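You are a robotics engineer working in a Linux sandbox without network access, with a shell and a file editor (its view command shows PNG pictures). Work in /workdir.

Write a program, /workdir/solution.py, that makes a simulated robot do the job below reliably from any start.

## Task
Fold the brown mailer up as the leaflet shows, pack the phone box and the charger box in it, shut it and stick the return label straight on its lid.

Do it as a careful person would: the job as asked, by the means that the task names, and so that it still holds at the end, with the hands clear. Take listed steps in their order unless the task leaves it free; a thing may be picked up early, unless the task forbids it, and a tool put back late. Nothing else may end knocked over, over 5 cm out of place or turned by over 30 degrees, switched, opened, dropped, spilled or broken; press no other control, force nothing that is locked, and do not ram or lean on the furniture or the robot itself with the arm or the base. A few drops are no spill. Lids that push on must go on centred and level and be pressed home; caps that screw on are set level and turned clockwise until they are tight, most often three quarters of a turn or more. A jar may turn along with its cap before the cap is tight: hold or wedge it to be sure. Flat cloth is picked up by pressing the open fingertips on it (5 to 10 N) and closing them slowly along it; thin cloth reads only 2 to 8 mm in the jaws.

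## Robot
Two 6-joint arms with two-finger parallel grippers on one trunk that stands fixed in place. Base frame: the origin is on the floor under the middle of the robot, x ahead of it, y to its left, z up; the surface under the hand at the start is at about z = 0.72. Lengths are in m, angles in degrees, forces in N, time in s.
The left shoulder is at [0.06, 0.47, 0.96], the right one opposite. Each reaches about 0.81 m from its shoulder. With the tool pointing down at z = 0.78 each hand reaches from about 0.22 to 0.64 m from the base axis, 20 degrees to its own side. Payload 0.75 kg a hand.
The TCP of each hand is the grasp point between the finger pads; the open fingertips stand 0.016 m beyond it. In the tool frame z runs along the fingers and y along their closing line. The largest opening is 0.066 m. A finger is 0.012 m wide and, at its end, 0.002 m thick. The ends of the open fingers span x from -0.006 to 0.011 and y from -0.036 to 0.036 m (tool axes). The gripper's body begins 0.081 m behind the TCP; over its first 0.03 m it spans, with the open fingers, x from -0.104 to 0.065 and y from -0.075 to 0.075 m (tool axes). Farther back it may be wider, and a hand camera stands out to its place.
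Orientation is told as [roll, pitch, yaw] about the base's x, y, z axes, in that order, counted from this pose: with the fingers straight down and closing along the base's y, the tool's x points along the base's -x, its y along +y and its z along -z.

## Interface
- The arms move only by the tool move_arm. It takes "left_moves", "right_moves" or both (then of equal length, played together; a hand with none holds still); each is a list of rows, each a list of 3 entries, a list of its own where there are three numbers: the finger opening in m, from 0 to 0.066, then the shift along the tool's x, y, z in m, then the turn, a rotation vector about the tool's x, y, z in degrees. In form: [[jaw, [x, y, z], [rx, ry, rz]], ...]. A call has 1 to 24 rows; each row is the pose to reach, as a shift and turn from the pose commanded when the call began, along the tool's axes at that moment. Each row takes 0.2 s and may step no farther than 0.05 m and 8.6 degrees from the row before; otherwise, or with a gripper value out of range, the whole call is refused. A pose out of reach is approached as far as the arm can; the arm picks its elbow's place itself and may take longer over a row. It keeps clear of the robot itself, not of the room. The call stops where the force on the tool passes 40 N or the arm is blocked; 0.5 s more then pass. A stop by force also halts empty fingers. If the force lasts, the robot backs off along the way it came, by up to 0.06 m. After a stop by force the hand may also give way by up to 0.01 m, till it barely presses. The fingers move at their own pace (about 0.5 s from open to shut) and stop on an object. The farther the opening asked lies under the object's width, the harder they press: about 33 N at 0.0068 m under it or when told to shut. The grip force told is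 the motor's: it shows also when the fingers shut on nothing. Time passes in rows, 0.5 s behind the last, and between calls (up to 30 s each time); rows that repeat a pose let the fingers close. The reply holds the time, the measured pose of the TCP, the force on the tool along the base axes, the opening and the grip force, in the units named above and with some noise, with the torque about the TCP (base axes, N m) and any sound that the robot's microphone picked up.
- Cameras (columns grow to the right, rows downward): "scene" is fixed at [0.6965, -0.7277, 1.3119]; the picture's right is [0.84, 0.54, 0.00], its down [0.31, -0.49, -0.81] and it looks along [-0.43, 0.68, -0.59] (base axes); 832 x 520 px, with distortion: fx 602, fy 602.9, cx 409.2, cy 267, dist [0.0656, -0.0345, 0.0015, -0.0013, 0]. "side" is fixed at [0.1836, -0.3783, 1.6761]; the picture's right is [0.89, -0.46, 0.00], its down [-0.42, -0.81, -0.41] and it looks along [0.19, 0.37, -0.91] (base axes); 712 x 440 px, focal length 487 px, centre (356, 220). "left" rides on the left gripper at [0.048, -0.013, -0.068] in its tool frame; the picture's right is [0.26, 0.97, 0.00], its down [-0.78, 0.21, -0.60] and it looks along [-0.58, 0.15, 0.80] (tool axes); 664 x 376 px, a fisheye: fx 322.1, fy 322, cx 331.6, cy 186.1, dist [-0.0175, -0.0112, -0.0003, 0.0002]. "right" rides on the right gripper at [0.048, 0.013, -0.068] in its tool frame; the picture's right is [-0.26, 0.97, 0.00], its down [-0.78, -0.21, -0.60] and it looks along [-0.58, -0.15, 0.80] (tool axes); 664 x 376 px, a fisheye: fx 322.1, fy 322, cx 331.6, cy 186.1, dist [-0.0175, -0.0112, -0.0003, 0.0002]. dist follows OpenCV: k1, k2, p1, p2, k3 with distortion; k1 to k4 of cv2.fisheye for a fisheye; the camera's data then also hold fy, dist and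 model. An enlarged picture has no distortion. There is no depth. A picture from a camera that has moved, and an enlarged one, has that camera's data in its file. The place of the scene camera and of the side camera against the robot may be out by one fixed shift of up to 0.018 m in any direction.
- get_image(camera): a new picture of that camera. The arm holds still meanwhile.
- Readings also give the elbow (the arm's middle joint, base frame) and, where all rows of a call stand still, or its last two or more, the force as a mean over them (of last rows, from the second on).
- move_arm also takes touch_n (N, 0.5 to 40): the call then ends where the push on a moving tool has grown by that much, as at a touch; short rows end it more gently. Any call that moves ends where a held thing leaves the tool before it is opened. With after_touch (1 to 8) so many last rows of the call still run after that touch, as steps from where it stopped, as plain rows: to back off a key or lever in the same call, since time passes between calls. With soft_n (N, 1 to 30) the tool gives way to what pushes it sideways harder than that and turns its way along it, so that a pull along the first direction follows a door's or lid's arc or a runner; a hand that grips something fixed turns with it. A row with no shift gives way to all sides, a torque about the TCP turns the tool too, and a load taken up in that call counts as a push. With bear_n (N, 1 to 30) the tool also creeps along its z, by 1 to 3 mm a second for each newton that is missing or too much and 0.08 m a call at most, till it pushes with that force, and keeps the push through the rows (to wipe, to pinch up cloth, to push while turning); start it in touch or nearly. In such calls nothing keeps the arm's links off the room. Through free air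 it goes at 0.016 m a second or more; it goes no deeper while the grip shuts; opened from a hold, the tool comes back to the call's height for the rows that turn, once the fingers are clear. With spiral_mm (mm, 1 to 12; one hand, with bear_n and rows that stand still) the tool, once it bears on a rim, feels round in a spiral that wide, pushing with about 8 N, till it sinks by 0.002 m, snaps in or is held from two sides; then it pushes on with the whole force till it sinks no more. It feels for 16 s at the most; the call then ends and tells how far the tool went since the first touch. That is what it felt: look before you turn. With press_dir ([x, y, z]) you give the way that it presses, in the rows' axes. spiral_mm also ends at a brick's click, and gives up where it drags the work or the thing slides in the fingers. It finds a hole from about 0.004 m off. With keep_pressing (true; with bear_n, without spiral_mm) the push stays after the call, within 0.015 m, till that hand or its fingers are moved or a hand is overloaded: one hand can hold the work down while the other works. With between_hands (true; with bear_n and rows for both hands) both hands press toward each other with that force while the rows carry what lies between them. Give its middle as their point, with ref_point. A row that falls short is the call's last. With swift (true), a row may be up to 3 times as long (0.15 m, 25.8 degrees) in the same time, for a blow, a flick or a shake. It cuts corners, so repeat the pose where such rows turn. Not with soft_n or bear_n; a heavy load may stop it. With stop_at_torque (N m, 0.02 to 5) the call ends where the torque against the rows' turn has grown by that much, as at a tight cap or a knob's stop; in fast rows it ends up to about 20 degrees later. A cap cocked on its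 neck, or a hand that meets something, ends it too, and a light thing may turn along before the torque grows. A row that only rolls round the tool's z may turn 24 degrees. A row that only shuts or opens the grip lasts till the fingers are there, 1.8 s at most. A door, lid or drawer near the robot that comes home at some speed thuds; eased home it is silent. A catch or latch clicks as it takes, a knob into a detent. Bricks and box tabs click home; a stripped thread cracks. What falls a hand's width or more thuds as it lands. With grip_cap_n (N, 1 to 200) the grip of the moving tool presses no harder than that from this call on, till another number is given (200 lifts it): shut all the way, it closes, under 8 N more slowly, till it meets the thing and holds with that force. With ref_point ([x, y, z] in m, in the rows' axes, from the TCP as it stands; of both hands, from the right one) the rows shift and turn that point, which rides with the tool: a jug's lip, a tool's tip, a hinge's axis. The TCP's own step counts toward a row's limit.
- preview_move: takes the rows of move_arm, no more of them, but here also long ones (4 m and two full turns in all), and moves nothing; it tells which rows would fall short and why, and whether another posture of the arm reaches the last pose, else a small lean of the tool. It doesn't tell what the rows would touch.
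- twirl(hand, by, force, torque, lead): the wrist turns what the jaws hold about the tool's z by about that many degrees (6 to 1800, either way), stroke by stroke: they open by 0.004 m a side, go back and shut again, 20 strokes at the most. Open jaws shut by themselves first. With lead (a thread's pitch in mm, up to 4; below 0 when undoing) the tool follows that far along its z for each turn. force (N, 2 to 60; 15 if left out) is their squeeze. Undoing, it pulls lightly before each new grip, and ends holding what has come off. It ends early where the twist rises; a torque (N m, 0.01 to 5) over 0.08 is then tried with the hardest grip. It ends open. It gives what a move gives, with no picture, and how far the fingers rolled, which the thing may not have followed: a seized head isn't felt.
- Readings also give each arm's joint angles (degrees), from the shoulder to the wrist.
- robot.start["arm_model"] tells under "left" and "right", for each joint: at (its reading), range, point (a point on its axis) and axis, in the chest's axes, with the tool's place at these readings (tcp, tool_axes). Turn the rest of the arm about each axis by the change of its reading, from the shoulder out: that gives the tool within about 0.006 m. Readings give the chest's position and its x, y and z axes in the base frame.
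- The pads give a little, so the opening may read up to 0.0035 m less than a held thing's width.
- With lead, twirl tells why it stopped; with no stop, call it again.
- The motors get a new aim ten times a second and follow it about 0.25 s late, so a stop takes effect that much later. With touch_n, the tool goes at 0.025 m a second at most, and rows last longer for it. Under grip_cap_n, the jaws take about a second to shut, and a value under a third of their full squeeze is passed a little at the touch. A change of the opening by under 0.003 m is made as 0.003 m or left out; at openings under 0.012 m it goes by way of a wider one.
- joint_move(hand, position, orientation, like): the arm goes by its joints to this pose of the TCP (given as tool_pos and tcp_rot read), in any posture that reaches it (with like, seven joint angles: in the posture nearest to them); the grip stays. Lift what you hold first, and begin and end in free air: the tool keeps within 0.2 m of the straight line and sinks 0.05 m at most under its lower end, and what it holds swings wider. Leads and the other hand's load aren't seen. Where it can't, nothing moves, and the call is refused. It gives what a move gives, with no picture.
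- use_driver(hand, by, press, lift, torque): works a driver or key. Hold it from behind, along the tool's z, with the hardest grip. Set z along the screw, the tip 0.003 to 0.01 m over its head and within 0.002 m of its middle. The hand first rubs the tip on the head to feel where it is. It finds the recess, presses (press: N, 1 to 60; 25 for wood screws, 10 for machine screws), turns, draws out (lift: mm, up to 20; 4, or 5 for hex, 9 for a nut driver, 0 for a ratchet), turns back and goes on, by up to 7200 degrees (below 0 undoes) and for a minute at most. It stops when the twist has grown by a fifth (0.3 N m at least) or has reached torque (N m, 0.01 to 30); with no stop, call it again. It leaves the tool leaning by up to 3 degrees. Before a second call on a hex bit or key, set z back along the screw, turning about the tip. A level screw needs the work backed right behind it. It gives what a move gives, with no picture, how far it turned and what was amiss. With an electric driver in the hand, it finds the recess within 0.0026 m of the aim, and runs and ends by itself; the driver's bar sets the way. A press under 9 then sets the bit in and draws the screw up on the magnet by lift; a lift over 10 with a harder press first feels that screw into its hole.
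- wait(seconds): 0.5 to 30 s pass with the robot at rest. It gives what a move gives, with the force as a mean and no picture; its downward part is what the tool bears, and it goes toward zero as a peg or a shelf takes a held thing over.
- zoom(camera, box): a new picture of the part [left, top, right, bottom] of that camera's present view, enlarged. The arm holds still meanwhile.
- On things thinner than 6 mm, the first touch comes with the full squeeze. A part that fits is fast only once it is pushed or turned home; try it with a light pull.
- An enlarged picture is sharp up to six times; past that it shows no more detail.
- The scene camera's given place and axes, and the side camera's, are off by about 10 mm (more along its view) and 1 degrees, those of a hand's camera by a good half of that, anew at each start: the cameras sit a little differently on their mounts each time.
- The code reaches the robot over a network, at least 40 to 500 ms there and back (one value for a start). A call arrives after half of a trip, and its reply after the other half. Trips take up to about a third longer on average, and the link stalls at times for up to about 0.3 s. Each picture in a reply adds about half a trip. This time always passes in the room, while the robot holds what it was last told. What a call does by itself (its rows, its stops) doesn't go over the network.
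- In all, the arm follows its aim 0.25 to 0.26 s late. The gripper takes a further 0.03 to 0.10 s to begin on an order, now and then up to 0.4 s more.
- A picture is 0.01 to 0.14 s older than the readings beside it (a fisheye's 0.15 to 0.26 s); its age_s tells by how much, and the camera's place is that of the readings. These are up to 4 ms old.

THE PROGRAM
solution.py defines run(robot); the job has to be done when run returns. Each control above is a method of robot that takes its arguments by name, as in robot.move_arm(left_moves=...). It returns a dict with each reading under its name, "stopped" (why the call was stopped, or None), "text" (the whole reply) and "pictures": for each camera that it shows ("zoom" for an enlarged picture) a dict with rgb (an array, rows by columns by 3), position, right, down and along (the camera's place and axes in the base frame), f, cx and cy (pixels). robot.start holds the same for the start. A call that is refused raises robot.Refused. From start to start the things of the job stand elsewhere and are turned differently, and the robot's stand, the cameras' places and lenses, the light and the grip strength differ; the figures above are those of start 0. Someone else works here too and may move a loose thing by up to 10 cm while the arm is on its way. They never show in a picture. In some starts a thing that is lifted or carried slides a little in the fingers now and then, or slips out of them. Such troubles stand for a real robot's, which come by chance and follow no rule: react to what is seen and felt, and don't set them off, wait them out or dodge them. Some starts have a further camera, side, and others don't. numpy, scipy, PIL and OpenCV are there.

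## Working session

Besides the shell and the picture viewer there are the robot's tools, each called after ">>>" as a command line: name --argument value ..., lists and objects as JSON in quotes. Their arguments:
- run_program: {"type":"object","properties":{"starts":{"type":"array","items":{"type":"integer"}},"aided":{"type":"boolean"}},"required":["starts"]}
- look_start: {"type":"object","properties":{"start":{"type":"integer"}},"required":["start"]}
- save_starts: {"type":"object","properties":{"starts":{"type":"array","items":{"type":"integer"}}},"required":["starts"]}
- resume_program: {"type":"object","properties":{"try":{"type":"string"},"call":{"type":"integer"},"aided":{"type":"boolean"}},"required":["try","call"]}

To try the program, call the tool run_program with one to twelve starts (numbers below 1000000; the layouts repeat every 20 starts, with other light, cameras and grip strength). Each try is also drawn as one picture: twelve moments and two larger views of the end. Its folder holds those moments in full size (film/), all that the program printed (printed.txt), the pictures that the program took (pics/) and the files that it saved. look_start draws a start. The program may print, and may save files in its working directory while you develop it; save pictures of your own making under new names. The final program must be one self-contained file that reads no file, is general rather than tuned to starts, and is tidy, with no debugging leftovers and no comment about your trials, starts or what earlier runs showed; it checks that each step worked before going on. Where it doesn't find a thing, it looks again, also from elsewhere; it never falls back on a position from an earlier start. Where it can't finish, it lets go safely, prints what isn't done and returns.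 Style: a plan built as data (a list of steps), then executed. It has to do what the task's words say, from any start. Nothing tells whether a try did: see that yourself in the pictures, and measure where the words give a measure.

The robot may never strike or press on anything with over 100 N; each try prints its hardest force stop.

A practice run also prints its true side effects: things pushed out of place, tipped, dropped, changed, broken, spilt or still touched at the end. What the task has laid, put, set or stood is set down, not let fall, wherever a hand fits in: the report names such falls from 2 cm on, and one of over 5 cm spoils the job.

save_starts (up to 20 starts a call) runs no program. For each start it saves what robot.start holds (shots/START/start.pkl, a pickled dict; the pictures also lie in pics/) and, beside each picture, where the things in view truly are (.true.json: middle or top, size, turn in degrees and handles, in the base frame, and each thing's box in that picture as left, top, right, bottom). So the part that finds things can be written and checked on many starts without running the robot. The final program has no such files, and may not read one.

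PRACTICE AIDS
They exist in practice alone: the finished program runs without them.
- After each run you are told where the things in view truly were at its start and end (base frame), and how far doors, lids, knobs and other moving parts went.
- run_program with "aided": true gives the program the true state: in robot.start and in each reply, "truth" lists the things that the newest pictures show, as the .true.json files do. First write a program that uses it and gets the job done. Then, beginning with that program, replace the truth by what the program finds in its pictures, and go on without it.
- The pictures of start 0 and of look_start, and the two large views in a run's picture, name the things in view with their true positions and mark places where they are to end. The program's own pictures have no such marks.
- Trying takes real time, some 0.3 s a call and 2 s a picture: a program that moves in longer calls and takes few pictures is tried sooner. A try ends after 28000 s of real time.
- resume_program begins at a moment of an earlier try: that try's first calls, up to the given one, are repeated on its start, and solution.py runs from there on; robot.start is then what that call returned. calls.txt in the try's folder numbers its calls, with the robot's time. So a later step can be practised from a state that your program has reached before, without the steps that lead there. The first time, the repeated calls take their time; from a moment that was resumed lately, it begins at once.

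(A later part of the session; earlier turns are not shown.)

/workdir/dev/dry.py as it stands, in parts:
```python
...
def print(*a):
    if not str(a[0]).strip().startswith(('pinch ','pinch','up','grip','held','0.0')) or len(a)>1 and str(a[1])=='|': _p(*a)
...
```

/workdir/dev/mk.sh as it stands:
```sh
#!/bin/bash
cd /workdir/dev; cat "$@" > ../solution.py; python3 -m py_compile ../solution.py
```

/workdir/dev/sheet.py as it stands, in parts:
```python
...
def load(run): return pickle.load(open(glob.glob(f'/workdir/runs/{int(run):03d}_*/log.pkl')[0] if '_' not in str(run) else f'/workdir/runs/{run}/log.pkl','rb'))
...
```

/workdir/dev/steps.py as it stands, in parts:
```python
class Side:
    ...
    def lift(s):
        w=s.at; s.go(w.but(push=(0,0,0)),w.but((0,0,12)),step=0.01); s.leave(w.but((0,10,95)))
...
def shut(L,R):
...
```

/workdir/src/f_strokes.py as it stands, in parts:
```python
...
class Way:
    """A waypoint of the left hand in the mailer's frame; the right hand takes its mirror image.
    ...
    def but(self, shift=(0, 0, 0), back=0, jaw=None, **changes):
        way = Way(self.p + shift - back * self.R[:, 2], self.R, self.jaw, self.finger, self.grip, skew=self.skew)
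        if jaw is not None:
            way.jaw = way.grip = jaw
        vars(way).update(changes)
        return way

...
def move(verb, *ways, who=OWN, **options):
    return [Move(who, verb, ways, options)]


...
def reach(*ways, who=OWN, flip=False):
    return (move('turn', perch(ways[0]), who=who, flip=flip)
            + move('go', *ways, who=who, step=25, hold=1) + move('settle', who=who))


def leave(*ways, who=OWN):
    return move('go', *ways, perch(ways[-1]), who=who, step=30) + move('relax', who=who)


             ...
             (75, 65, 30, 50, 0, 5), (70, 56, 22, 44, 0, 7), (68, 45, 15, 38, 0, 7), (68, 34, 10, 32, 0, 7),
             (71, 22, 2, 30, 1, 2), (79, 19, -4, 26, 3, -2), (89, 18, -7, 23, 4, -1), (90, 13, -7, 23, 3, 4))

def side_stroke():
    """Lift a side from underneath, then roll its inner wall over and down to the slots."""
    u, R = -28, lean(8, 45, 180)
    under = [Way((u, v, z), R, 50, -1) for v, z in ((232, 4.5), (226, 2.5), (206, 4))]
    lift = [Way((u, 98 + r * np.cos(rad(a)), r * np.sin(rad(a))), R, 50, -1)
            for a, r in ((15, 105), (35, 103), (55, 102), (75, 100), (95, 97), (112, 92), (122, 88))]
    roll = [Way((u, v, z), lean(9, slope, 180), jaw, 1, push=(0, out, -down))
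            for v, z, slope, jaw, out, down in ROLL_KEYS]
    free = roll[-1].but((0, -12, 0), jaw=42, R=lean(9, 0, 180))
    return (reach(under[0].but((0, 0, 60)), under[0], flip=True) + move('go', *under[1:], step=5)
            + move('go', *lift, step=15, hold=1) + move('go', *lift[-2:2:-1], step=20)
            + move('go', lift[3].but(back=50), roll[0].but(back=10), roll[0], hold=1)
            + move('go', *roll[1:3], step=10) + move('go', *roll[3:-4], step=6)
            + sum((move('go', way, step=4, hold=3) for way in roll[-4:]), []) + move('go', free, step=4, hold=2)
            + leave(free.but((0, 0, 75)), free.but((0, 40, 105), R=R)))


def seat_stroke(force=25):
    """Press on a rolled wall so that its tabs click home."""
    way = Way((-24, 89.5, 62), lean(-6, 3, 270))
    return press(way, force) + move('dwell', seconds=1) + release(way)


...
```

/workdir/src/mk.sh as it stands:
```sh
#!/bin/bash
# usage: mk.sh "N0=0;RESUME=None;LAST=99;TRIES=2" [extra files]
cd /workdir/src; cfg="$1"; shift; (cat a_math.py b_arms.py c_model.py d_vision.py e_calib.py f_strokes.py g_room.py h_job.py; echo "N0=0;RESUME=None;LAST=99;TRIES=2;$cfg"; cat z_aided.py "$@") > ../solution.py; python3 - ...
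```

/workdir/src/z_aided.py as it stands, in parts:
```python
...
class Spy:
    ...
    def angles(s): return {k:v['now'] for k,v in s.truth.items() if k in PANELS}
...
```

```bash
cd /workdir/src; cat h_job.py z_aided.py; cat ../dev/sheet.py ../dev/calls.py ../dev/fk.sh; ls ../dev ../runs | head -150
```

```text
# ---------------------------------------------------------------- the job

TAG = {1: 'L', -1: 'R'}
TOW_FORCE = 6


class Job:
    """What is known of the table, and the steps of the work."""

    def __init__(self, robot):
        self.robot, self.drive = robot, Driver(robot)
        self.arms = self.drive.arms
        self.box, self.angles = None, dict.fromkeys(PANELS, 0.)
        self.things, self.packed, self.right_y = {}, [], -0.27

    # Looking.

    def lookout(self, side):
        x, y, yaw = xy_yaw(self.box)
        frame = planar(max(x, 0.31), np.clip(y, -0.08, 0.08), np.clip(yaw, -0.2, 0.2))
        self.drive.perform(move('turn', LOOKOUT, flip=False), side, frame)

    def survey(self):
        """Find the flat blank and calibrate the arms and their cameras on it."""
        self.box = find_blank([View(camera) for camera in self.robot.start['pictures'].values()])
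        sightings = []
        self.lookout(-1)
        for side, arm in self.arms.items():
            for T in survey_poses(side, self.box[1, 3]):
                self.drive.move({arm: [Aim(T, 0.066, np.zeros(3))]}, step=45, turn=8, hold=2)
                view = self.drive.photo(arm)
                seen, count, miss = fit_flat(view.camera, self.box, view.pose())
                if count > 80 and miss < 0.5:
                    sightings.append((view, inv(self.box) @ seen))
            self.lookout(side)
        self.box, misses = calibrate(self.arms, sightings, self.box)
        print('survey', len(misses), (misses * 1e3).round(1))
        for arm in self.arms.values():
            arm.row = arm.row._replace(aim=arm.row.aim._replace(pose=arm.error(arm.row.q) @ fk(arm.side, arm.row.q)))
        self.look()
        for name in ('phone', 'charger', 'label'):
            self.find(name)

    # Making room and working.

    def tow(self, way, place):
        """Slide the mailer to a place with a fingertip of each hand."""
        def tips():
            return np.array([apply(arm.pose(), TIP) * (1, 1, 0) for arm in self.arms.values()])

        def aims(frame, drags):
            return {arm: [aim._replace(push=drag - TOW_FORCE * UP)] for arm, drag in zip(self.arms.values(), drags)
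                    for aim in [self.drive.aim(arm, frame, way)]}

        self.drive.perform(press(way, TOW_FORCE, BOTH), 1, self.box)
        start = aimed = self.box
        before, goal = tips(), planar(*place, self.box[2, 3])
        drags = [0.6 * TOW_FORCE * unit(shift) for shift in apply(goal @ inv(start), before) - before]
        self.drive.move(aims(start, drags))
        for gain in (1, 0.9, 0.9):
            aimed = planar(*xy_yaw(blend(np.eye(4), goal @ inv(self.box), gain) @ aimed), start[2, 3])
            self.drive.move(aims(aimed, drags), step=4, turn=1.5, hold=1)
            after = tips()
            turn = rz(np.angle(complex(*(after[0] - after[1])[:2]) / complex(*(before[0] - before[1])[:2])))
            self.box = pose(after.mean(0) - turn @ before.mean(0), turn) @ start
            if span(xy_yaw(self.box), place) < 5:
                break
        self.drive.perform(move('relax', who=BOTH) + release(way, BOTH), 1, self.box)
        self.look()

    def make_room(self, options, ideal, fee=25):
        """Lay the mailer where one of the (stroke, side) options has room, and return its index."""
        sweeps = [Sweep(stroke, side, self.angles) for stroke, side in options]
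        holds = tow_holds(self.angles)
        tows = [Sweep(press(way, TOW_FORCE, BOTH), 1, self.angles) for way in holds]
        for fee in (fee, fee + 25, fee + 70, np.inf):
            planner = Planner(self.arms, list(self.things.values()), self.right_y)
            cost, k, place, tow = planner.best(sweeps, tows, xy_yaw(self.box), np.r_[ideal, 0], fee)
            self.note_plan(planner, sweeps[k], cost, k, place, tow)
            if tow is None:
                return k
            self.tow(holds[tow], place)

    def work(self, stroke, side):
        self.drive.perform(stroke, side, self.box)
        self.look()

    def work_at(self, ideal, *options):
        self.work(*options[self.make_room(options, ideal)])

    def folded(self, **least):
        return all(self.angles[name] >= angle for name, angle in least.items())

    # The steps.

    def raise_wall(self, wall):
        if self.angles[wall] > 35:
            options = [(wall_stroke(wall, *take_standing_wall(wall, self.angles[wall], self.angles[f'{wall}_ear{TAG[side]}']),
                                    further=True), side) for side in (1, -1)]
            return self.work_at((0.32, 0.04), *options)
        pinch = pinch_stroke(82 if wall == 'back' else -80, 146.5)
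        options = [(wall_stroke(wall, *take_flat_wall(wall, turn)), side)
                   for side in (1, -1) for turn in ((10, -8) if wall == 'back' else (-10,))]
        stroke, side = options[self.make_room([(pinch + stroke, side) for stroke, side in options], (0.32, 0.04))]
        ear = f'{wall}_ear{TAG[side]}'
        if self.angles[ear] < 7:
            self.work(pinch, side)
        if self.angles[ear] < 7:
            raise Trouble('the ear has not come up')
        self.work(stroke, side)

    def loosen_side(self, side):
        self.work_at((0.35, 0.04 * side), (pinch_stroke(-20, 220.2, 36, 180), side))

    def fold_ears(self, side):
        def stroke():
            ears = {wall: self.angles[f'{wall}_ear{TAG[side]}'] for wall in ('back', 'front')}
            return held(sum((ear_stroke(wall, self.angles[wall], bend) for wall, bend in ears.items() if bend < 78), []),
                        HOLD_BASE, 22)

        self.make_room([(stroke() + (side_stroke() + seat_stroke() if side > 0 else []), side)], (0.355, 0.03 * side))
        self.work(stroke(), side)

    def roll_side(self, side):
        roll, top = held(side_stroke(), HOLD_BASE, 20), 'top' + TAG[side]
        if self.angles[top] < 62:
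            self.make_room([(roll + seat_stroke(), side)], (0.355, 0.03 * side), 70 if side > 0 else 25)
            self.work(roll, side)
        if self.angles[top] < 62:
            raise Trouble('the inner wall has not stayed down')
        self.work(seat_stroke(), side)

    def grasps(self, name):
        """Ways (cost, frame, pitch, orientation, put) to take a box, leaning as far as reach demands."""
        x, y, yaw = xy_yaw(self.things[name].pose)
        out = unit([x, y, 0] - shoulder(1) * [1, 1, 0])
        azimuth = np.arctan2(out[1], out[0])
        for quarter, put in enumerate(PUTS[name]):
            frame = planar(x, y, azimuth + (yaw + (quarter + 1) * np.pi / 2 - azimuth) % np.pi - np.pi / 2)
            toward = frame[:3, :3].T @ np.cross(out, UP)
            for pitch, roll in product(range(0, 36, 4), (0, 4, 8)):
                R = ry(rad(pitch) * np.sign(toward[1])) @ rx(rad(roll) * np.sign(toward[0])) @ DOWN
                spare = min(leeway(postures(1, inv(self.arms[1].error(self.arms[1].q)) @ frame @ at_tip(p, R))[0])
                            for p in (0.004 * UP, 0.11 * UP - 0.02 * frame[:3, :3].T @ out))
                yield 4 * shortfall(spare, 5) + 0.5 * pitch + roll + 6 * quarter, frame, pitch, R, put

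    def pack(self, name):
        self.make_room([(put_stroke(PUTS[name][0]) + wing_stroke(), 1)], (0.36, 0.03))
        self.find(name)
        _, frame, pitch, R, put = min(self.grasps(name), key=lambda grasp: grasp[0])
        print('grasp', round(_), pitch, put.jaw)
        above = Way(110 * UP + 20 * frame[:3, :3].T @ unit((shoulder(1) - frame[:3, 3]) * [1, 1, 0]), R, 66)
        holding = move('feel', least=put.jaw - 5, most=put.jaw + 3)
        self.drive.perform(move('turn', above, flip=False) + pick_stroke(R) + holding
                           + move('go', above.but(grip=0), step=15, hold=1) + holding, 1, frame)
        del self.things[name]
        self.drive.perform(put_stroke(put.but(R=put.R @ ry(-rad(pitch)))), 1, self.box)
        self.packed.append(name)
        self.look()

    def fold_wings(self):
        self.work_at((0.36, 0.02), (wing_stroke(), 1))

    def crease_tuck(self):
        stroke = crease_stroke(self.angles['lid'], self.angles['tuck'])
        self.make_room([(held(stroke + tuck_stroke(), HOLD_WALL, 22), 1)], (0.36, 0.03))
        self.work(held(crease_stroke(self.angles['lid'], self.angles['tuck']), HOLD_WALL, 22), 1)

    def tuck_in(self):
        self.work(held(tuck_stroke(), HOLD_WALL, 22), 1)

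    def shut_lid(self):
        self.work(shut_stroke(), 1)

    def stick_label(self):
        place = xy_yaw(self.find('label').pose)
        planner = Planner(self.arms, [self.things['feeder']], self.right_y)

        def cost(turn, slope, flip):
            sweep = Sweep(peel_stroke(turn, slope, flip), -1, None)
            return (3 * shortfall(sweep.margins(place[None], self.right_y)[0, 0], 8) + planner.strain(sweep, place)
                    + 3 * shortfall(sweep.points[:, 2].min(), 30) + 0.3 * turn + abs(slope - 22))

        grasp = min(product(range(0, 91, 15), (16, 22, 28, 34), (False, True)), key=lambda key: cost(*key))
        print('label', grasp, round(cost(*grasp)))
        options = [stick_stroke(grasp[0], flip) for flip in (False, True)]
        k = self.make_room([(stroke + smooth_stroke(), -1) for stroke in options], (0.39, 0.))
        self.drive.perform(peel_stroke(*grasp), -1, planar(*place))
        del self.things['label']
        self.work(options[k], -1)
        self.packed.append('label')
        self.work(smooth_stroke(), -1)

    def back_off(self):
        """Let go, and draw both hands out of the work."""
        for arm in sorted(self.arms.values(), key=lambda arm: norm(arm.row.aim.push)):
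            for _ in range(3):
                T, arm.trim = arm.pose(), np.zeros(6)
                if apply(T, TIP)[2] > TABLE + 0.13:
                    break
                jaw = min(0.066, arm.width + 0.012) if arm.grip > 3 and arm.width > 0.001 else arm.width
                back = pose(-0.05 * T[:3, 2]) @ T
                above = pose(UP * max(0, TABLE + 0.14 - apply(back, TIP)[2])) @ back
                try:
                    self.drive.move({arm: [Aim(pose(0.002 * UP) @ T, jaw, np.zeros(3))]}, hold=2, grip_cap_n=200)
                    self.drive.move({arm: [Aim(X, jaw, np.zeros(3)) for X in (back, above)]}, step=15)
                except Trouble as trouble:
                    print('while backing off:', trouble)


Step = namedtuple('Step', 'title act arguments done')
PLAN = [
    Step('find the mailer', Job.survey, (), lambda job: 'label' in job.things),
    Step('raise the front wall', Job.raise_wall, ('front',), lambda job: job.folded(front=84)),
    Step('raise the back wall', Job.raise_wall, ('back',), lambda job: job.folded(back=84)),
    Step('loosen the left side', Job.loosen_side, (1,), lambda job: job.folded(innerL=7)),
    Step('loosen the right side', Job.loosen_side, (-1,), lambda job: job.folded(innerR=7)),
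    Step('fold the right ears in', Job.fold_ears, (-1,), lambda job: job.folded(front_earR=78, back_earR=78)),
    Step('fold the left ears in', Job.fold_ears, (1,), lambda job: job.folded(front_earL=78, back_earL=78)),
    Step('roll the left side over', Job.roll_side, (1,), lambda job: job.folded(outerL=84, topL=84)),
    Step('roll the right side over', Job.roll_side, (-1,), lambda job: job.folded(outerR=84, topR=84)),
    Step('pack the phone box', Job.pack, ('phone',), lambda job: 'phone' in job.packed),
    Step('pack the charger box', Job.pack, ('charger',), lambda job: 'charger' in job.packed),
    Step('fold the lid\'s wings in', Job.fold_wings, (), lambda job: job.folded(lid=45, wingL=78, wingR=78)),
    Step('crease the tuck flap', Job.crease_tuck, (), lambda job: job.folded(tuck=45)),
    Step('tuck the flap in', Job.tuck_in, (), lambda job: job.folded(lid=65, tuck=82)),
    Step('shut the lid', Job.shut_lid, (), lambda job: job.folded(lid=86, tuck=80)),
    Step('stick the label on', Job.stick_label, (), lambda job: 'label' in job.packed),
]
# ---- development harness (truth aid, logging)
import pickle, glob, time, traceback
np.set_printoptions(precision=3,suppress=True,linewidth=170)
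SHORT={'front wall':'front','back wall':'back','lid':'lid','tuck flap':'tuck'}
CENT={'front':(-85.6,0),'back':(85.9,0),'lid':(170.2,0),'tuck':(251.5,0)}
for w,s,g in(('left','L',1),('right','R',-1)):
    for a,k,c in(('front ear','front_ear',(-84.5,119.5)),('back ear','back_ear',(84.5,119.5)),('lid wing','wing',(171.5,109)),('outer wall','outer',(0,127.7)),('wall top','top',(0,160.7)),('inner wall','inner',(0,192.7))):
        SHORT[w+' '+a]=k+s; CENT[k+s]=(c[0],c[1]*g)
class Spy:
    def __init__(s,robot): s.r=robot; s.Refused=robot.Refused; s.start=robot.start; s.truth={}; s.now={}; s.n=0; s.t=0; s.log=[]; s.calls=[]; s.seen(robot.start); s.told={}; s.dB=np.eye(4); s.tag=''
    def seen(s,r):
        s.t=r.get('time',s.t); now={SHORT.get(t['name'].replace('brown mailer ',''),t['name']):t for t in r.get('truth',[])}; s.now.update(now); s.truth.update(now)
        odd=[l for l in r['text'].split('\n') if l.startswith(('stopped','heard')) or 'short' in l and 'joints allow' not in l]
        if odd: print('   !',round(s.t),re.sub(r'\(the readings.*|; the commanded.*|stopped in |the force on the tool passed its limit|, approached as far as the arm can','',' '.join(odd))[:130])
    def __getattr__(s,name):
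        def call(**kw):
            r=getattr(s.r,name)(**kw); s.n+=1; s.seen(r)
            if 'left_tool_pos' in r: s.last=r; s.calls.append((s.n,name,s.tag,kw,{k:v for k,v in r.items() if k not in('pictures','truth')}))
            return r
        return call
    def angles(s): return {k:v['now'] for k,v in s.truth.items() if k in PANELS}
    def box(s):
        F=fold(s.angles()); T=s.now; m=s.truth['brown mailer']; ks=[k for k in T if k in CENT and abs(T[k]['centre'][2]-0.7215)<0.002]
        P=np.array([[0,0]]+[apply(F[k],np.r_[CENT[k],0])[:2]/1e3 for k in ks]); Q=np.array([m['centre'][:2]]+[T[k]['centre'][:2] for k in ks])
        return planar(*least_squares(lambda x:np.r_[(P@rz(x[2])[:2,:2].T+x[:2]-Q).ravel(),0.05*(x[2]-rad(m['yaw']+90))],[0,0,0]).x)
_photo=Driver.photo
def photo(self,arm):
    v=_photo(self,arm); s=self.robot
    s.log.append(dict(c=v.camera,side=arm.side,q=v.q,cal=arm.calibration,T=v.pose(),width=arm.width,tag=s.tag,truth=dict(s.truth),now=list(s.now),t=s.t,other=self.arms[-arm.side].pose())); return v
Driver.photo=photo
def true_look(self):
    s=self.robot; s.now={}; first=not s.told
    for side in(1,-1): self.lookout(side)
    for side in(1,-1): self.drive.photo(self.arms[side])
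    if first: s.dB=self.box@inv(s.box()); s.told={'base':0}; print('dB',(self.box[:3,3]-s.box()[:3,3])*1e3)
    before=dict(box=self.box,angles=dict(self.angles))
    D=inv(self.box)@s.dB@s.box(); self.box=s.dB@s.box(); self.angles.update(s.angles())
    for e in s.log[-2:]: e.update(look=True,before=before,box=self.box,angles=dict(self.angles),now=list(s.now))
    A={k:v for k,v in self.angles.items() if abs(v-s.told.get(k,0))>2.5}; s.told.update(A)
    print(f'  {s.t:.0f}s',' '.join(f'{k}={v:.0f}' for k,v in A.items()),'| moved',(D[:2,3]*1e3).round(),deg(xy_yaw(D)[2]).round())
def true_find(self,name):
    s=self.robot; key={'label':'return label'}.get(name,name+' box'); s.tag='find '+name
    side=-1 if name=='label' else 1; t=s.truth.get(key); p=np.array(t['centre']) if t else np.array([0.45,0.28*side,0.75])
    out=unit((p-shoulder(side))*[1,1,0]); az=np.arctan2(out[1],out[0]); h=0.17 if side>0 else 0.13
    self.drive.swing(self.arms[side],Aim(at_tip(p-out*0.10+UP*h,rz(az)@DOWN),0.066,np.zeros(3))); self.drive.photo(self.arms[side]); t=s.truth[key]
    if name=='label':
        T=s.dB@planar(*t['centre'][:2],rad(t['yaw']+90),0.795); self.things['label']=Thing(T,np.array([0.08,0.06,0])); self.things['feeder']=Thing(T@pose([0.043,0,0]),np.array([0.118,0.12,0.075]))
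        if abs(t['centre'][2]-0.795)>0.002: raise RuntimeError('label down')
    else: self.things[name]=Thing(s.dB@planar(*t['centre'][:2],rad(t['yaw']),0.738),np.array(t['size']))
    return self.things[name]
def note_plan(self,planner,sweep,cost,k,place,tow):
    print(f'  plan {cost:.0f} opt{k} {place[:2]} {deg(place[2]):.0f} tow={tow} gap {sweep.clearance(place[None],planner.things)[0]:.0f} margin {sweep.margins(place[None],self.right_y).min():.0f} lee {sweep.leeway(place,self.arms):.0f}')
Job.note_plan=note_plan
if not hasattr(Job,'look'): Job.look=true_look
if not hasattr(Job,'find'): Job.find=true_find
def checkpoint(job,i):
    s=job.robot; st=dict(i=i,cal={k:a.calibration for k,a in job.arms.items()},rows={k:tuple([a.row.command,tuple(a.row.aim),a.row.q,a.trailing,a.trim]) for k,a in job.arms.items()},things={k:tuple(t) for k,t in job.things.items()},dB=s.dB,truth=s.truth,told=s.told,
        job={k:v for k,v in vars(job).items() if k not in('robot','drive','arms','things')},t=s.t,n=s.n)
    pickle.dump(st,open(f'ck{i:02d}.pkl','wb'))
def restore(job,path):
    st=pickle.load(open(path,'rb')); s=job.robot; vars(job).update(st['job']); s.dB=st['dB']; s.truth={**st['truth'],**s.truth}; s.told=st['told']; job.things={k:Thing(*t) for k,t in st['things'].items()}
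    for k,a in job.arms.items(): a.calibration=st['cal'][k]; c,aim,q,a.trailing,a.trim=st['rows'][k]; a.row=Row(c,Aim(*aim),q)
    s.n+=st.get('n',N0); return st['i']
def run(robot):
    s=Spy(robot); job=Job(s); first=0; t0=time.time()
    try:
        if RESUME: first=restore(job,glob.glob(f'/workdir/runs/{RESUME[0]}*/ck{RESUME[1]:02d}.pkl')[0])
        for i,step in list(enumerate(PLAN))[first:LAST+1]:
            checkpoint(job,i); print(f'{i} {step.title} @{s.n}')
            for attempt in range(TRIES):
                if step.done(job): break
                try: s.tag=step.title; step.act(job,*step.arguments)
                except Trouble as e: print('  TROUBLE',str(e)[:60],[(f.name,f.lineno) for f in traceback.extract_tb(e.__traceback__)][1:3]); job.drive.photo(job.arms[1]); job.drive.photo(job.arms[-1]); job.back_off(); job.look()
            if not step.done(job): print('FAILED',step.title); break
        else: checkpoint(job,LAST+1); print('DONE @',s.n,{k:(v['centre'],v['yaw'],v['tilt']) for k,v in s.truth.items() if k in('return label','phone box','charger box','brown mailer')})
    except Exception as e: print(repr(e),[(f.name,f.lineno) for f in traceback.extract_tb(e.__traceback__)])
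    print('real',round(time.time()-t0)); pickle.dump(s.log,open('log.pkl','wb')); pickle.dump(s.calls,open('calls.pkl','wb'))

TRACE=globals().get('TRACE')
if TRACE:
    _go=Driver.do_go; _last={}
    def traced(self,arms,frame,*ways,**o):
        s=self.robot; mode=TRACE(s,arms,ways,o)
        if not mode: return _go(self,arms,frame,*ways,**o)
        for k,w in enumerate(ways):
            try: _go(self,arms,frame,w,**{**o,'hold':o.get('hold',0) if k==len(ways)-1 else 0})
            finally:
                if mode>1: s.now={}; s.get_image(camera='scene'); self.photo(arms[0])
                A={k:v for k,v in s.angles().items() if abs(v-_last.get(k,-99))>2}; _last.update(A); out=''
                for a in arms:
                    tip=apply(inv(frame)@a.pose(),w.offset(a.side))*1e3*[1,a.side,1]; F=frame[:3,:3].T@s.last[a.name+'_contact_force']*[1,a.side,1]
                    out+=f' {a.name[0]} d{(tip-w.p-(a.side<0)*w.skew).round().astype(int)} F{F.round().astype(int)} w{a.width*1e3:.0f}'
                if mode>1: D=inv(frame)@s.dB@s.box(); out+=f' box{(D[:2,3]*1e3).round().astype(int)}{deg(xy_yaw(D)[2]):.0f}'
                print(f'#{len(s.log)-1} {w.p.round().astype(int)}{out}',' '.join(f'{k}={v:.0f}' for k,v in A.items()))
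    Driver.do_go=traced
import sys,pickle,glob,numpy as np,cv2
def load(run): return pickle.load(open(glob.glob(f'/workdir/runs/{int(run):03d}_*/log.pkl')[0] if '_' not in str(run) else f'/workdir/runs/{run}/log.pkl','rb'))
def sheet(ims,cols,w,out='/workdir/pics/t.png'):
    ims=[cv2.resize(i,(w,int(w*ims[0].shape[0]/ims[0].shape[1])),interpolation=cv2.INTER_AREA) for i in ims]
    while len(ims)%cols: ims.append(np.zeros_like(ims[0]))
    cv2.imwrite(out,np.vstack([np.hstack(ims[i:i+cols]) for i in range(0,len(ims),cols)])[...,::-1])
if __name__=='__main__':
    L=load(sys.argv[1])
    if len(sys.argv)==2:
        print(' | '.join(f"{i}:{'LR'[e['side']<0]}{'*' if e.get('look') else ''} {e['t']:.0f}" for i,e in enumerate(L)))
    else:
        ims=[]
        for i in eval(sys.argv[4]):
            im=L[i]['c']['rgb'].copy(); cv2.putText(im,f"{i} {'LR'[L[i]['side']<0]} {L[i]['t']:.0f}",(5,25),0,0.8,(255,255,0),2); ims.append(im)
        sheet(ims,int(sys.argv[2]),int(sys.argv[3]))
import sys,pickle,glob,numpy as np
C=pickle.load(open(glob.glob(f'/workdir/runs/{sys.argv[1]}*/calls.pkl')[0],'rb')); lo,hi=map(float,sys.argv[2:4])
for n,name,tag,kw,r in C:
    if lo<=r['time']<=hi:
        who=''.join(k[0]+str(len(v)) for k,v in kw.items() if k.endswith('moves')) or name[0]+kw.get('hand',' ')[0]
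        print(n,f"{r['time']:.0f}",who,*[f"{h[0]}{(np.array(r[h+'_tool_pos'])*1e3-[0,0,720]).round().astype(int)}F{np.round(r[h+'_contact_force']).astype(int)}w{r[h+'_gripper_width']*1e3:.0f}/{r[h+'_grasp_force']:.0f}" for h in('left','right')],(r['stopped'] or '')[11:45])
#!/bin/bash
cd /workdir; python3 dev/fake.py "range(0,20,2)" > /tmp/f0.txt 2>&1 &  python3 dev/fake.py "range(1,20,2)" > /tmp/f1.txt 2>&1; wait
cat /tmp/f0.txt /tmp/f1.txt | grep -v -E "^(grasp|label)" | python3 -c "
import sys,re
for l in sorted(sys.stdin,key=lambda l:int(l.split()[1]) if l.startswith('layout') else 99):
    if not l.startswith('layout'): print(l.rstrip()); continue
    print(l.split()[1],'tows',len(re.findall(r'T\d',l)),' '.join(m for m in re.findall(r'\d+:(?:T\d )*\[\d+ o[^\]]*\]|TROUBLE[^\[]*',l) if m[0]=='T' or int(re.search(r'\[(\d+)',m)[1])>40))"
../dev:
a1.py
a2.py
a3.py
a4.py
a5.py
a6.py
a7.py
a8.py
base.py
cal6.pkl
calib.py
calls.py
chk.py
dry.py
e1.py
e2.py
e3.py
e4.py
e5.py
e6.py
e7.py
e8.py
e9.py
exp.py
fake.py
fk.sh
lay.py
mk.sh
ml.py
model.py
outl.py
p1.py
p2.py
p3.py
p4.py
p5.py
paths.py
sheet.py
steps.py
util.py

../runs:
002_start0
003_start10
004_start0
005_start19
006_start19
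007_start19
008_start19
009_start19
010_start19
011_start19
012_start19
013_start19
014_start19
015_start19
016_start19
017_start19
018_start19
019_start19
020_start19
021_start19
022_start19
023_start19
024_start16
025_start16
026_start16
027_start16
028_start16
029_start16
030_start16
031_start16
032_start16
033_start16
034_start16
035_start16
036_start16
037_start16
038_start16
039_start16
040_start16
041_start16
042_start16
043_start16
044_start16
045_start16
046_start16
047_start16
048_start16
049_start16
050_start16
051_start16
052_start16
053_start16
054_start16
055_start16
056_start16
057_start0
058_start0
058_start2
058_start4
059_start4
060_start4
061_start0
061_start4
061_start9
062_start0
063_start0
064_start4
065_start4
066_start4
```

```bash
cd /workdir; cat runs/066_start4/printed.txt | tail -50; echo ----; cat runs/065_start4/printed.txt | tail -50; ls runs/046_start16 runs/047_start16; grep -n "def roll" -A32 dev/steps.py | head -90
```

```text
7 roll the left side over @425
  plan 38 opt0 [0.321 0.118] -2 tow=None gap 38 margin 6 lee 1
   ! 905 right hand out of reach: row 6 (row 6: the arm would meet the robot's body; short by 0.008 m and 1.0 degrees)
#0 [-28  71  22] l d[ 0  2 -1] F[-3  2  2] w29 box[0 0]-0 outerR=0 topR=0 back_earR=90 innerR=12 front_earR=90 back_earL=89 wingL=-1 back=83 wingR=-1 innerL=77 topL=83 outerL=89 front=84 front_earL=89 lid=-0 tuck=-0
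#1 [-28  79  19] l d[1 1 1] F[-4 -1  3] w27 box[0 0]-0 innerL=88 topL=80
#2 [-28  89  18] l d[ 2 -6  3] F[-3 -6  3] w24 box[0 1]-0 innerL=96 topL=75
#3 [-28  90  13] l d[ 3 -7  4] F[ 1 -7 10] w24 box[0 1]-0 
#4 [-28  78  13] l d[ 1 -2  0] F[ 3 -4 -3] w42 box[0 1]-0 innerL=92
  952s outerL=50 topL=45 innerL=56 | moved [-3. -4.] -0.0
  TROUBLE the inner wall has not stayed down [('roll_side', 1271)]
  956s  | moved [-0.  0.] -0.0
FAILED roll the left side over
real 47
----
7 roll the left side over @425
  plan 14 opt0 [0.321 0.118] -2 tow=None gap 38 margin 6 lee 9
   ! 904 right hand out of reach: row 6 (row 6: the arm would meet the robot's body; short by 0.008 m and 1.0 degrees)
#0 [-28 146  70] l d[ 0  1 -1] F[-2  1  2] w53 box[0 0]-0 outerR=0 topR=0 back_earR=90 innerR=12 front_earR=90 back_earL=82 wingL=-1 back=83 wingR=-1 innerL=15 topL=21 outerL=46 front=84 front_earL=90 lid=-0 tuck=-0
#1 [-28 114  80] l d[1 2 1] F[ 0  1 -2] w53 box[0 0]-0 back_earL=85 outerL=70
#2 [-28  84  79] l d[ 1  2 -1] F[-1  2 -2] w53 box[0 0]-0 back_earL=90 topL=27 outerL=90
#3 [-28  75  65] l d[ 1  3 -3] F[-3  2  6] w50 box[0 0]-0 innerL=30 topL=74
#4 [-28  70  56] l d[ 0  4 -4] F[-2  1  6] w45 box[0 0]-0 innerL=36 topL=90
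#5 [-28  68  45] l d[-1  3 -3] F[-2  1  5] w38 box[0 0]-0 innerL=46 topL=92 outerL=88
#6 [-28  69  34] l d[-1  2 -4] F[-2  1  3] w32 box[0 0]-0 innerL=59
#7 [-28  74  24] l d[ 0 -2  0] F[-1  0  2] w26 box[0 0]-0 innerL=64
   ! 938 row 5 (left hand): the held thing left the tool
#8 [-28  81  26] l d[ 0 -1  0] F[-1  3 -6] w17 box[0 0]-0 innerL=90 topL=79
#9 [-28  89  28] l d[ 4 -3  5] F[ 1  2 -6] w10 box[ 2 -1]-1 innerL=109 topL=70
#10 [-28  89  28] l d[ 5 -2  6] F[ 0  1 -4] w9 box[ 3 -1]-1 
#11 [-28  95  28] l d[ 5 -5  6] F[ 0 -2 -2] w36 box[ 4 -1]-1 innerL=83 topL=66
  962s front_earL=88 outerL=51 topL=53 innerL=62 | moved [3. 3.] -2.0
  TROUBLE the inner wall has not stayed down [('roll_side', 1268)]
  966s  | moved [-0.  0.] -0.0
FAILED roll the left side over
real 62
runs/046_start16:
cal.pkl
calls.txt
film
film.png
log.pkl
mlog.pkl
pics
printed.txt
solution.py

runs/047_start16:
cal.pkl
calls.txt
film
film.png
log.pkl
mlog.pkl
pics
printed.txt
solution.py
```

```bash
cd /workdir; python3 dev/sheet.py 66; cat runs/046_start16/printed.txt | tail -40; cat runs/047_start16/printed.txt | tail -60; cat shots/4/pics/000_scene.true.json | python3 -c "
import json,sys
d=json.load(sys.stdin)
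for t in (d if isinstance(d,list) else d['things'] if 'things' in d else d.values()): print(t)" | cut -c1-330
```

```text
0:L 926 | 1:L 929 | 2:L 931 | 3:L 934 | 4:L 936 | 5:L* 952 | 6:R* 952 | 7:L 952 | 8:R 952 | 9:L* 956 | 10:R* 956
swing 469.5 [ 16.  10. 144. -86. -49.  30.] [ 17.  10. 143. -86. -49.  29.] None
back ear [53.8 74.3 19.2] back_earL=172 front=89 back=82 front_earR=-23 innerL=15 back_earR=-15 front_earL=-4 | moved [-0.  -0.4] -0.4
rest back=89 back_earL=93 | moved [ 0.1 -0.5] -0.0
front ear [-46.6  66.2  20.9] front_earL=165 front=86 | moved [ 0.6 -1.1] -0.6
rest front=90 front_earL=91 | moved [ 0.8 -1.5] -0.7
swing 510.8 [  33.    3.  129.   28.   34. -147.] [  33.    3.  130.   28.   34. -147.] None
swing 521.3 [ 30.  16. 131. -81. -41.  36.] [ 30.  16. 130. -82. -41.  36.] None
back ear [49.4 72.3 11.8] back_earR=169 back=86 innerR=10 | moved [ 1.  -1.1] 0.4
rest back=89 back_earR=92 | moved [-0.  -1.8] -0.4
front ear [-47.9  67.8  21.2] front_earR=166 front=88 | moved [ 0.6 -1.2] 0.2
rest front=90 front_earR=92 | moved [ 1.  -1.4] 0.4
swing 564.9 [  42.   13.  114.   24.   39. -138.] [  42.   14.  115.   23.   38. -137.] None
swing 577.1 [  18.   11.  132. -115.  -51.  -27.] [  19.   10.  132. -115.  -50.  -27.] None
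lifted [-25.3  53.5  75.7] innerL=35 topL=45 outerL=90 | moved [ 0.2 -0.2] -0.1
rest innerL=17 topL=20 outerL=46 | moved [ 0.2 -0.2] -0.1
[84. 79.] [86.8 78.3] 0.0533 topL=30 innerL=21 outerL=88 | moved [ 0.2 -0.2] -0.1
[75. 65.] [78.  64.2] 0.0506 topL=67 outerL=90 innerL=32 | moved [ 0.2 -0.2] -0.1
[70. 56.] [75.6 50.4] 0.0441 topL=98 back_earL=91 | moved [ 0.2 -0.2] -0.1
[68. 45.] [72.1 40.5] 0.0384 innerL=42 | moved [ 0.2 -0.2] -0.1
[69. 34.] [72.8 30.4] 0.0321 innerL=54 back_earL=90 | moved [ 0.2 -0.2] -0.1
[74. 23.] [74.4 20.9] 0.0269 innerL=62 | moved [ 0.2 -0.2] -0.1
[81. 15.] [75.3 20. ] 0.0231  | moved [0.3 0.8] -0.1
[89. 12.] [79.8 19.6] 0.0181 innerL=89 topL=79 | moved [0.2 0.3] -0.1
hard [-28.5  89.3  18.8] 0.0082 32.7 innerL=109 topL=72 back=87 | moved [ 0.2 -0.2] -0.1
done innerL=100 | moved [0.2 0.1] -0.1
  new {"left joints allow a turn about the tool's z of": '[140.0, -200.0]'}
swing 631.6 [ 38.   8. 119.  10.  46. -57.] [ 38.   8. 120.  10.  47. -57.] None
seat [-3.5 94.2 67.2] topL=80 innerL=99 outerL=90 back_earL=90 wingL=-4 front=90 back=86 innerR=10 | moved [-0.1 -1.3] -0.3
  new {'heard': 'click, click'}
  ! 644.0 ['heard: click, click']
seated front_earR=92 back_earR=92 | moved [-1.  -1.6] 0.0
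  new {"right joints allow a turn about the tool's z of": '[310.0, -30.0]'}
swing 663.0 [  30.   18.  119. -113.  -46.  -18.] [  30.   17.  119. -113.  -45.  -19.] None
lifted [-23.1  53.2  75.9] innerR=29 topR=48 back=88 outerR=90 | moved [-0.1 -2.1] -0.3
rest innerR=13 topR=23 outerR=46 | moved [-0.1 -2.1] -0.3
  new {'left_mean force': '[-2.78, 2.18, 26.06]', 'right_mean force': '[-4.57, -5.98, 4.49]'}
[74. 24.] [75.6 24.1] 0.026 innerR=57 outerR=89 topR=98 back_earR=90 | moved [-0.1 -2.1] -0.3
[81. 26.] [80.5 25.8] 0.0208 front_earR=89 innerR=63 | moved [-0.1 -2.1] -0.3
  new {'stopped in row 4 (right hand)': 'the held thing left the tool; the commanded pose is now the '}
  ! 690.0 ['stopped in row 4 (right hand): the held thing left the tool; the commanded pose is now the measured one']
[89. 28.] [90.1 29. ] 0.0113 innerR=107 topR=70 | moved [ 0.9 -3.1] -0.3
hard [-23.3  91.7  31.4] 0.0084 29.9 topR=73 | moved [ 2.9 -2.2] 0.7
done front_earL=90 innerR=102 | moved [ 2.9 -2.2] 0.7
swing 707.8 [ 45.  19. 102.   9.  54. -53.] [ 44.  19. 102.   9.  54. -53.] None
seat [-3.1 97.5 65.6] topR=78 wingR=-3 | moved [0. 0.] -0.0
seated innerR=101 | moved [-1.  0.] 1.0
{'name': 'brown mailer', 'centre': [0.294, 0.004, 0.721], 'size': [0.196, 0.113, 0.003], 'yaw': -84.0, 'tilt': 0, 'foot_top_z': [0.72, 0.723], 'box': [310, 323, 405, 429]}
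{'name': 'phone box', 'centre': [0.471, 0.245, 0.729], 'size': [0.132, 0.058, 0.018], 'yaw': 47.0, 'tilt': 0, 'foot_top_z': [0.72, 0.738], 'box': [351, 222, 386, 275]}
{'name': 'brown mailer inside', 'top': [0.298, 0.004, 0.723], 'size': [0.152, 0.086], 'yaw': -84.0}
{'name': 'charger box', 'centre': [0.588, 0.176, 0.729], 'size': [0.056, 0.04, 0.018], 'yaw': 5.0, 'tilt': 0, 'foot_top_z': [0.72, 0.738]}
{'name': 'return label', 'centre': [0.452, -0.274, 0.795], 'size': [0.06, 0.08, 0.0], 'yaw': -110.0, 'tilt': 0, 'foot_top_z': [0.795, 0.796], 'box': [518, 391, 580, 437]}
{'name': 'brown mailer right outer wall', 'centre': [0.307, -0.124, 0.721], 'moves': 'turns', 'axis': [-1.0, -0.1, 0.0], 'pivot': [0.304, -0.094, 0.721], 'now': -0.0, 'shut_open': [90.0, 0.0], 'box': [383, 417, 398, 445]}
{'name': 'brown mailer right wall top', 'centre': [0.31, -0.157, 0.721], 'moves': 'turns', 'axis': [-1.0, -0.1, 0.0], 'pivot': [0.31, -0.153, 0.721], 'now': 0.0, 'shut_open': [90.0, 0.0]}
{'name': 'brown mailer right back ear', 'centre': [0.39, -0.107, 0.721], 'handles': [[0.389, -0.127, 0.721]], 'moves': 'turns', 'axis': [-1.0, -0.1, 0.0], 'pivot': [0.39, -0.082, 0.721], 'now': 0.0, 'shut_open': [90.0, 0.0]}
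{'name': 'brown mailer right inner wall', 'centre': [0.314, -0.189, 0.721], 'handles': [[0.316, -0.21, 0.721]], 'moves': 'turns', 'axis': [-1.0, -0.1, 0.0], 'pivot': [0.311, -0.16, 0.721], 'now': 0.0, 'shut_open': [90.0, 0.0]}
{'name': 'brown mailer right front ear', 'centre': [0.222, -0.124, 0.721], 'handles': [[0.228, -0.143, 0.721]], 'moves': 'turns', 'axis': [-1.0, -0.1, 0.0], 'pivot': [0.217, -0.1, 0.721], 'now': -0.0, 'shut_open': [90.0, 0.0], 'box': [363, 428, 398, 465]}
{'name': 'brown mailer left back ear', 'centre': [0.367, 0.131, 0.721], 'handles': [[0.361, 0.15, 0.721]], 'moves': 'turns', 'axis': [1.0, 0.1, 0.0], 'pivot': [0.371, 0.107, 0.721], 'now': 0.0, 'shut_open': [90.0, 0.0], 'box': [343, 296, 380, 324]}
{'name': 'brown mailer left lid wing', 'centre': [0.454, 0.129, 0.721], 'handles': [[0.464, 0.15, 0.721]], 'moves': 'turns', 'axis': [1.0, 0.1, 0.0], 'pivot': [0.454, 0.107, 0.721], 'now': 0.0, 'shut_open': [90.0, 0.0], 'box': [381, 277, 413, 309]}
{'name': 'brown mailer back wall', 'centre': [0.38, 0.012, 0.721], 'moves': 'turns', 'axis': [0.1, -1.0, 0.0], 'pivot': [0.351, 0.009, 0.721], 'now': -0.0, 'shut_open': [90.0, 0.0], 'box': [358, 307, 426, 366]}
{'name': 'brown mailer right lid wing', 'centre': [0.476, -0.088, 0.721], 'handles': [[0.489, -0.107, 0.721]], 'moves': 'turns', 'axis': [-1.0, -0.1, 0.0], 'pivot': [0.471, -0.066, 0.721], 'now': 0.0, 'shut_open': [90.0, 0.0], 'box': [467, 333, 500, 365]}
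{'name': 'brown mailer left inner wall', 'centre': [0.275, 0.196, 0.721], 'handles': [[0.273, 0.217, 0.721]], 'moves': 'turns', 'axis': [1.0, 0.1, 0.0], 'pivot': [0.278, 0.167, 0.721], 'now': 0.0, 'shut_open': [90.0, 0.0], 'box': [272, 288, 334, 336]}
{'name': 'brown mailer left wall top', 'centre': [0.278, 0.164, 0.721], 'moves': 'turns', 'axis': [1.0, 0.1, 0.0], 'pivot': [0.279, 0.16, 0.721], 'now': 0.0, 'shut_open': [90.0, 0.0], 'box': [289, 305, 336, 338]}
```

```bash
cd /workdir; cat runs/048_start16/printed.txt | tail -20; python3 - <<'E'
import pickle,numpy as np
for r in ('047','048'):
    L=pickle.load(open(f'runs/{r}_start16/log.pkl','rb'))
    print(r,len(L),L[0].keys())
    for e in L:
        tr=e['truth']; tr=tr if isinstance(tr,dict) else {t['name']:t for t in tr}
        g=lambda s:[v['now'] for k,v in tr.items() if s in k or k==s]
        print(e.get('tag'),e.get('t'),[ (g(a) or g(b) or ['-'])[0] for a,b in(('left outer','outerL'),('left wall top','topL'),('left inner','innerL'),('right outer','outerR'),('right wall top','topR'),('right inner','innerR'))])
E
```

```text
  heard 730.6 click, click
seat [-23.7  90.6  60.5] topR=94 front_earR=90 innerR=86 outerR=90 back_earR=90 front=89 back=89 topL=80 | moved [-0.  0.] -1.0
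seated outerL=90 front_earL=90 innerL=99 | moved [-0.1 -2. ] -1.0
grip 0 0.0573 32.7
  ! 759.1 ['stopped in row 7 (left hand): the held thing left the tool; the commanded pose is now the measured one']
held 0.0 26.1
down [ 8.6 -1.6 15.2]  | moved [ 5.  -0.2] -0.0
put  | moved [-7.9  3.3] 1.0
[0.2625 0.2882 0.0079] {'name': 'phone box', 'centre': [0.598, 0.348, 0.729], 'size': [0.132, 0.058, 0.018], 'yaw': 113.0, 'tilt': 0, 'foot_top_z': [0.72, 0.738]}
grip 0 0.0389 32.7
held 0.0389 33.5
down [-1.7 -3.3 30.7]  | moved [ 2.  -0.1] 0.0
put  | moved [ 4.  -0.2] 0.0
[-0.0045 -0.0043  0.0109]
0.0019 0.0019
gripped back_earL=90 | moved [ 1.  -0.1] 0.0
folded wingL=95 wingR=95 | moved [ 2.  -0.1] 0.0
leant lid=41 | moved [5.  0.7] 0.0
free wingL=69 wingR=54 lid=18 | moved [5.1 1.7] -1.0
end  | moved [5.1 1.7] -1.0
047 13 dict_keys(['cam', 'tag', 'c', 'truth', 'left', 'right'])
 None [89.6, 79.4, 99.7, 0.3, -0.2, 10.3]
seat [-3.5 94.2 67.2] None [89.6, 80.2, 99.0, '-', -0.2, 10.3]
seated None [89.6, 80.4, 98.9, 0.3, -0.2, 10.3]
lifted [-23.1  53.2  75.9] None [89.6, 80.4, 98.8, 90.5, 48.3, 28.6]
rest None [89.6, 80.4, 98.8, 46.3, 22.6, 12.8]
[74. 24.] [75.6 24.1] 0.026 None [89.6, 80.4, 98.8, 88.9, 98.2, 56.8]
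[81. 26.] [80.5 25.8] 0.0208 None [89.6, 80.4, 98.8, 89.0, 97.8, 62.7]
[89. 28.] [90.1 29. ] 0.0113 None [89.6, 80.4, 98.8, 89.8, 69.6, 107.3]
hard [-23.3  91.7  31.4] 0.0084 29.9 None [89.6, 80.4, 98.8, 89.9, 73.3, 106.8]
done None [89.6, 80.4, 98.8, '-', '-', 102.4]
seat [-3.1 97.5 65.6] None ['-', 80.4, '-', 89.6, 77.9, 101.2]
seated None [89.6, 80.4, 98.8, 89.6, 78.3, 100.8]
 None [89.6, 80.4, 98.8, 89.6, 78.3, 100.8]
048 15 dict_keys(['cam', 'tag', 'c', 'truth', 'left', 'right'])
 None [89.6, 80.4, 98.8, 89.6, 78.3, 100.8]
seat [-23.7  90.6  60.5] None ['-', 80.5, '-', 89.6, 94.4, 86.0]
seated None [89.6, 80.5, 98.7, 89.6, 94.9, 85.5]
 None [89.6, 80.5, 98.7, '-', 94.9, '-']
down [ 8.6 -1.6 15.2] None ['-', 80.5, 98.7, 89.5, 93.7, 85.6]
put None [89.6, 80.7, 98.5, '-', 93.5, '-']
 None [89.6, 80.7, 98.5, '-', 93.5, '-']
down [-1.7 -3.3 30.7] None ['-', 80.7, 98.5, 89.5, 93.5, 85.8]
put None [89.6, 80.7, 98.5, '-', 93.5, '-']
 None [89.6, 80.7, 98.5, '-', 93.5, '-']
gripped None [89.6, 80.7, 98.5, 89.5, 93.5, '-']
folded None [89.6, 80.7, 98.5, 89.5, 93.5, 85.8]
leant None [89.6, 80.8, 98.4, 89.5, 93.4, 85.9]
free None [89.6, 80.8, 98.4, 89.5, 93.4, '-']
end None [89.6, 80.8, 98.4, 89.5, 93.4, 85.9]
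```

```bash
cd /workdir/src; python3 - <<'E'
s=open('f_strokes.py').read()
s=s.replace("""             (71, 22, 2, 30, 1, 2), (79, 19, -4, 26, 3, -2), (89, 18, -7, 23, 4, -1), (90, 13, -7, 23, 3, 4))""","""             (71, 22, 4, 30, 1, 2), (79, 19, 0, 26, 3, -2))""")
a=s.index("    free = roll[-1].but((0, -12, 0), jaw=42"); b=s.index("def seat_stroke")
s=s[:a]+'''    shut = Way((u, 90, 18), roll[-1].R, 8.4, 1, grip=0)
    down = shut.but((0, 0, -3), push=(0, 0, -8))
    free = down.but((0, -14, 0), jaw=36, push=(0, 0, 0))
    return (reach(under[0].but((0, 0, 60)), under[0], flip=True) + move('go', *under[1:], step=5)
            + move('go', *lift, step=15, hold=1) + move('go', *lift[-2:2:-1], step=20)
            + move('go', lift[3].but(back=50), roll[0].but(back=10), roll[0], hold=1)
            + move('go', *roll[1:3], step=10) + move('go', *roll[3:], step=6, hold=1)
            + move('go', shut, step=4, hold=5) + move('go', shut, hold=3, grip_cap_n=9) + move('go', down, hold=4)
            + move('go', down.but(grip=12), hold=2) + move('go', free, step=4, hold=2, grip_cap_n=200)
            + leave(free.but((0, 0, 75)), free.but((0, 40, 105), R=R)))


'''+s[b:]
open('f_strokes.py','w').write(s)
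s=open('z_aided.py').read()
s=s.replace("""A={k:v for k,v in s.angles().items() if abs(v-_last.get(k,-99))>2}""","""A={k:v for k,v in s.angles().items() if abs(v-_last.setdefault(k,v))>(0.3 if k[:3] in('top','inn','out') else 2)}""").replace("""' '.join(f'{k}={v:.0f}' for k,v in A.items()))
    Driver""","""' '.join(f'{k}={v:.1f}' for k,v in A.items()))
    Driver""").replace("w{a.width*1e3:.0f}'","w{a.width*1e3:.1f}/{a.grip:.0f}'")
open('z_aided.py','w').write(s)
E
./mk.sh "N0=424;RESUME=('064',7);LAST=8;TRIES=1;TRACE=lambda s,arms,ways,o:2*(len(ways)==1 and ways[0].p[0]==-28 and ways[0].p[2]<20)"
```

```text
(no output)
```

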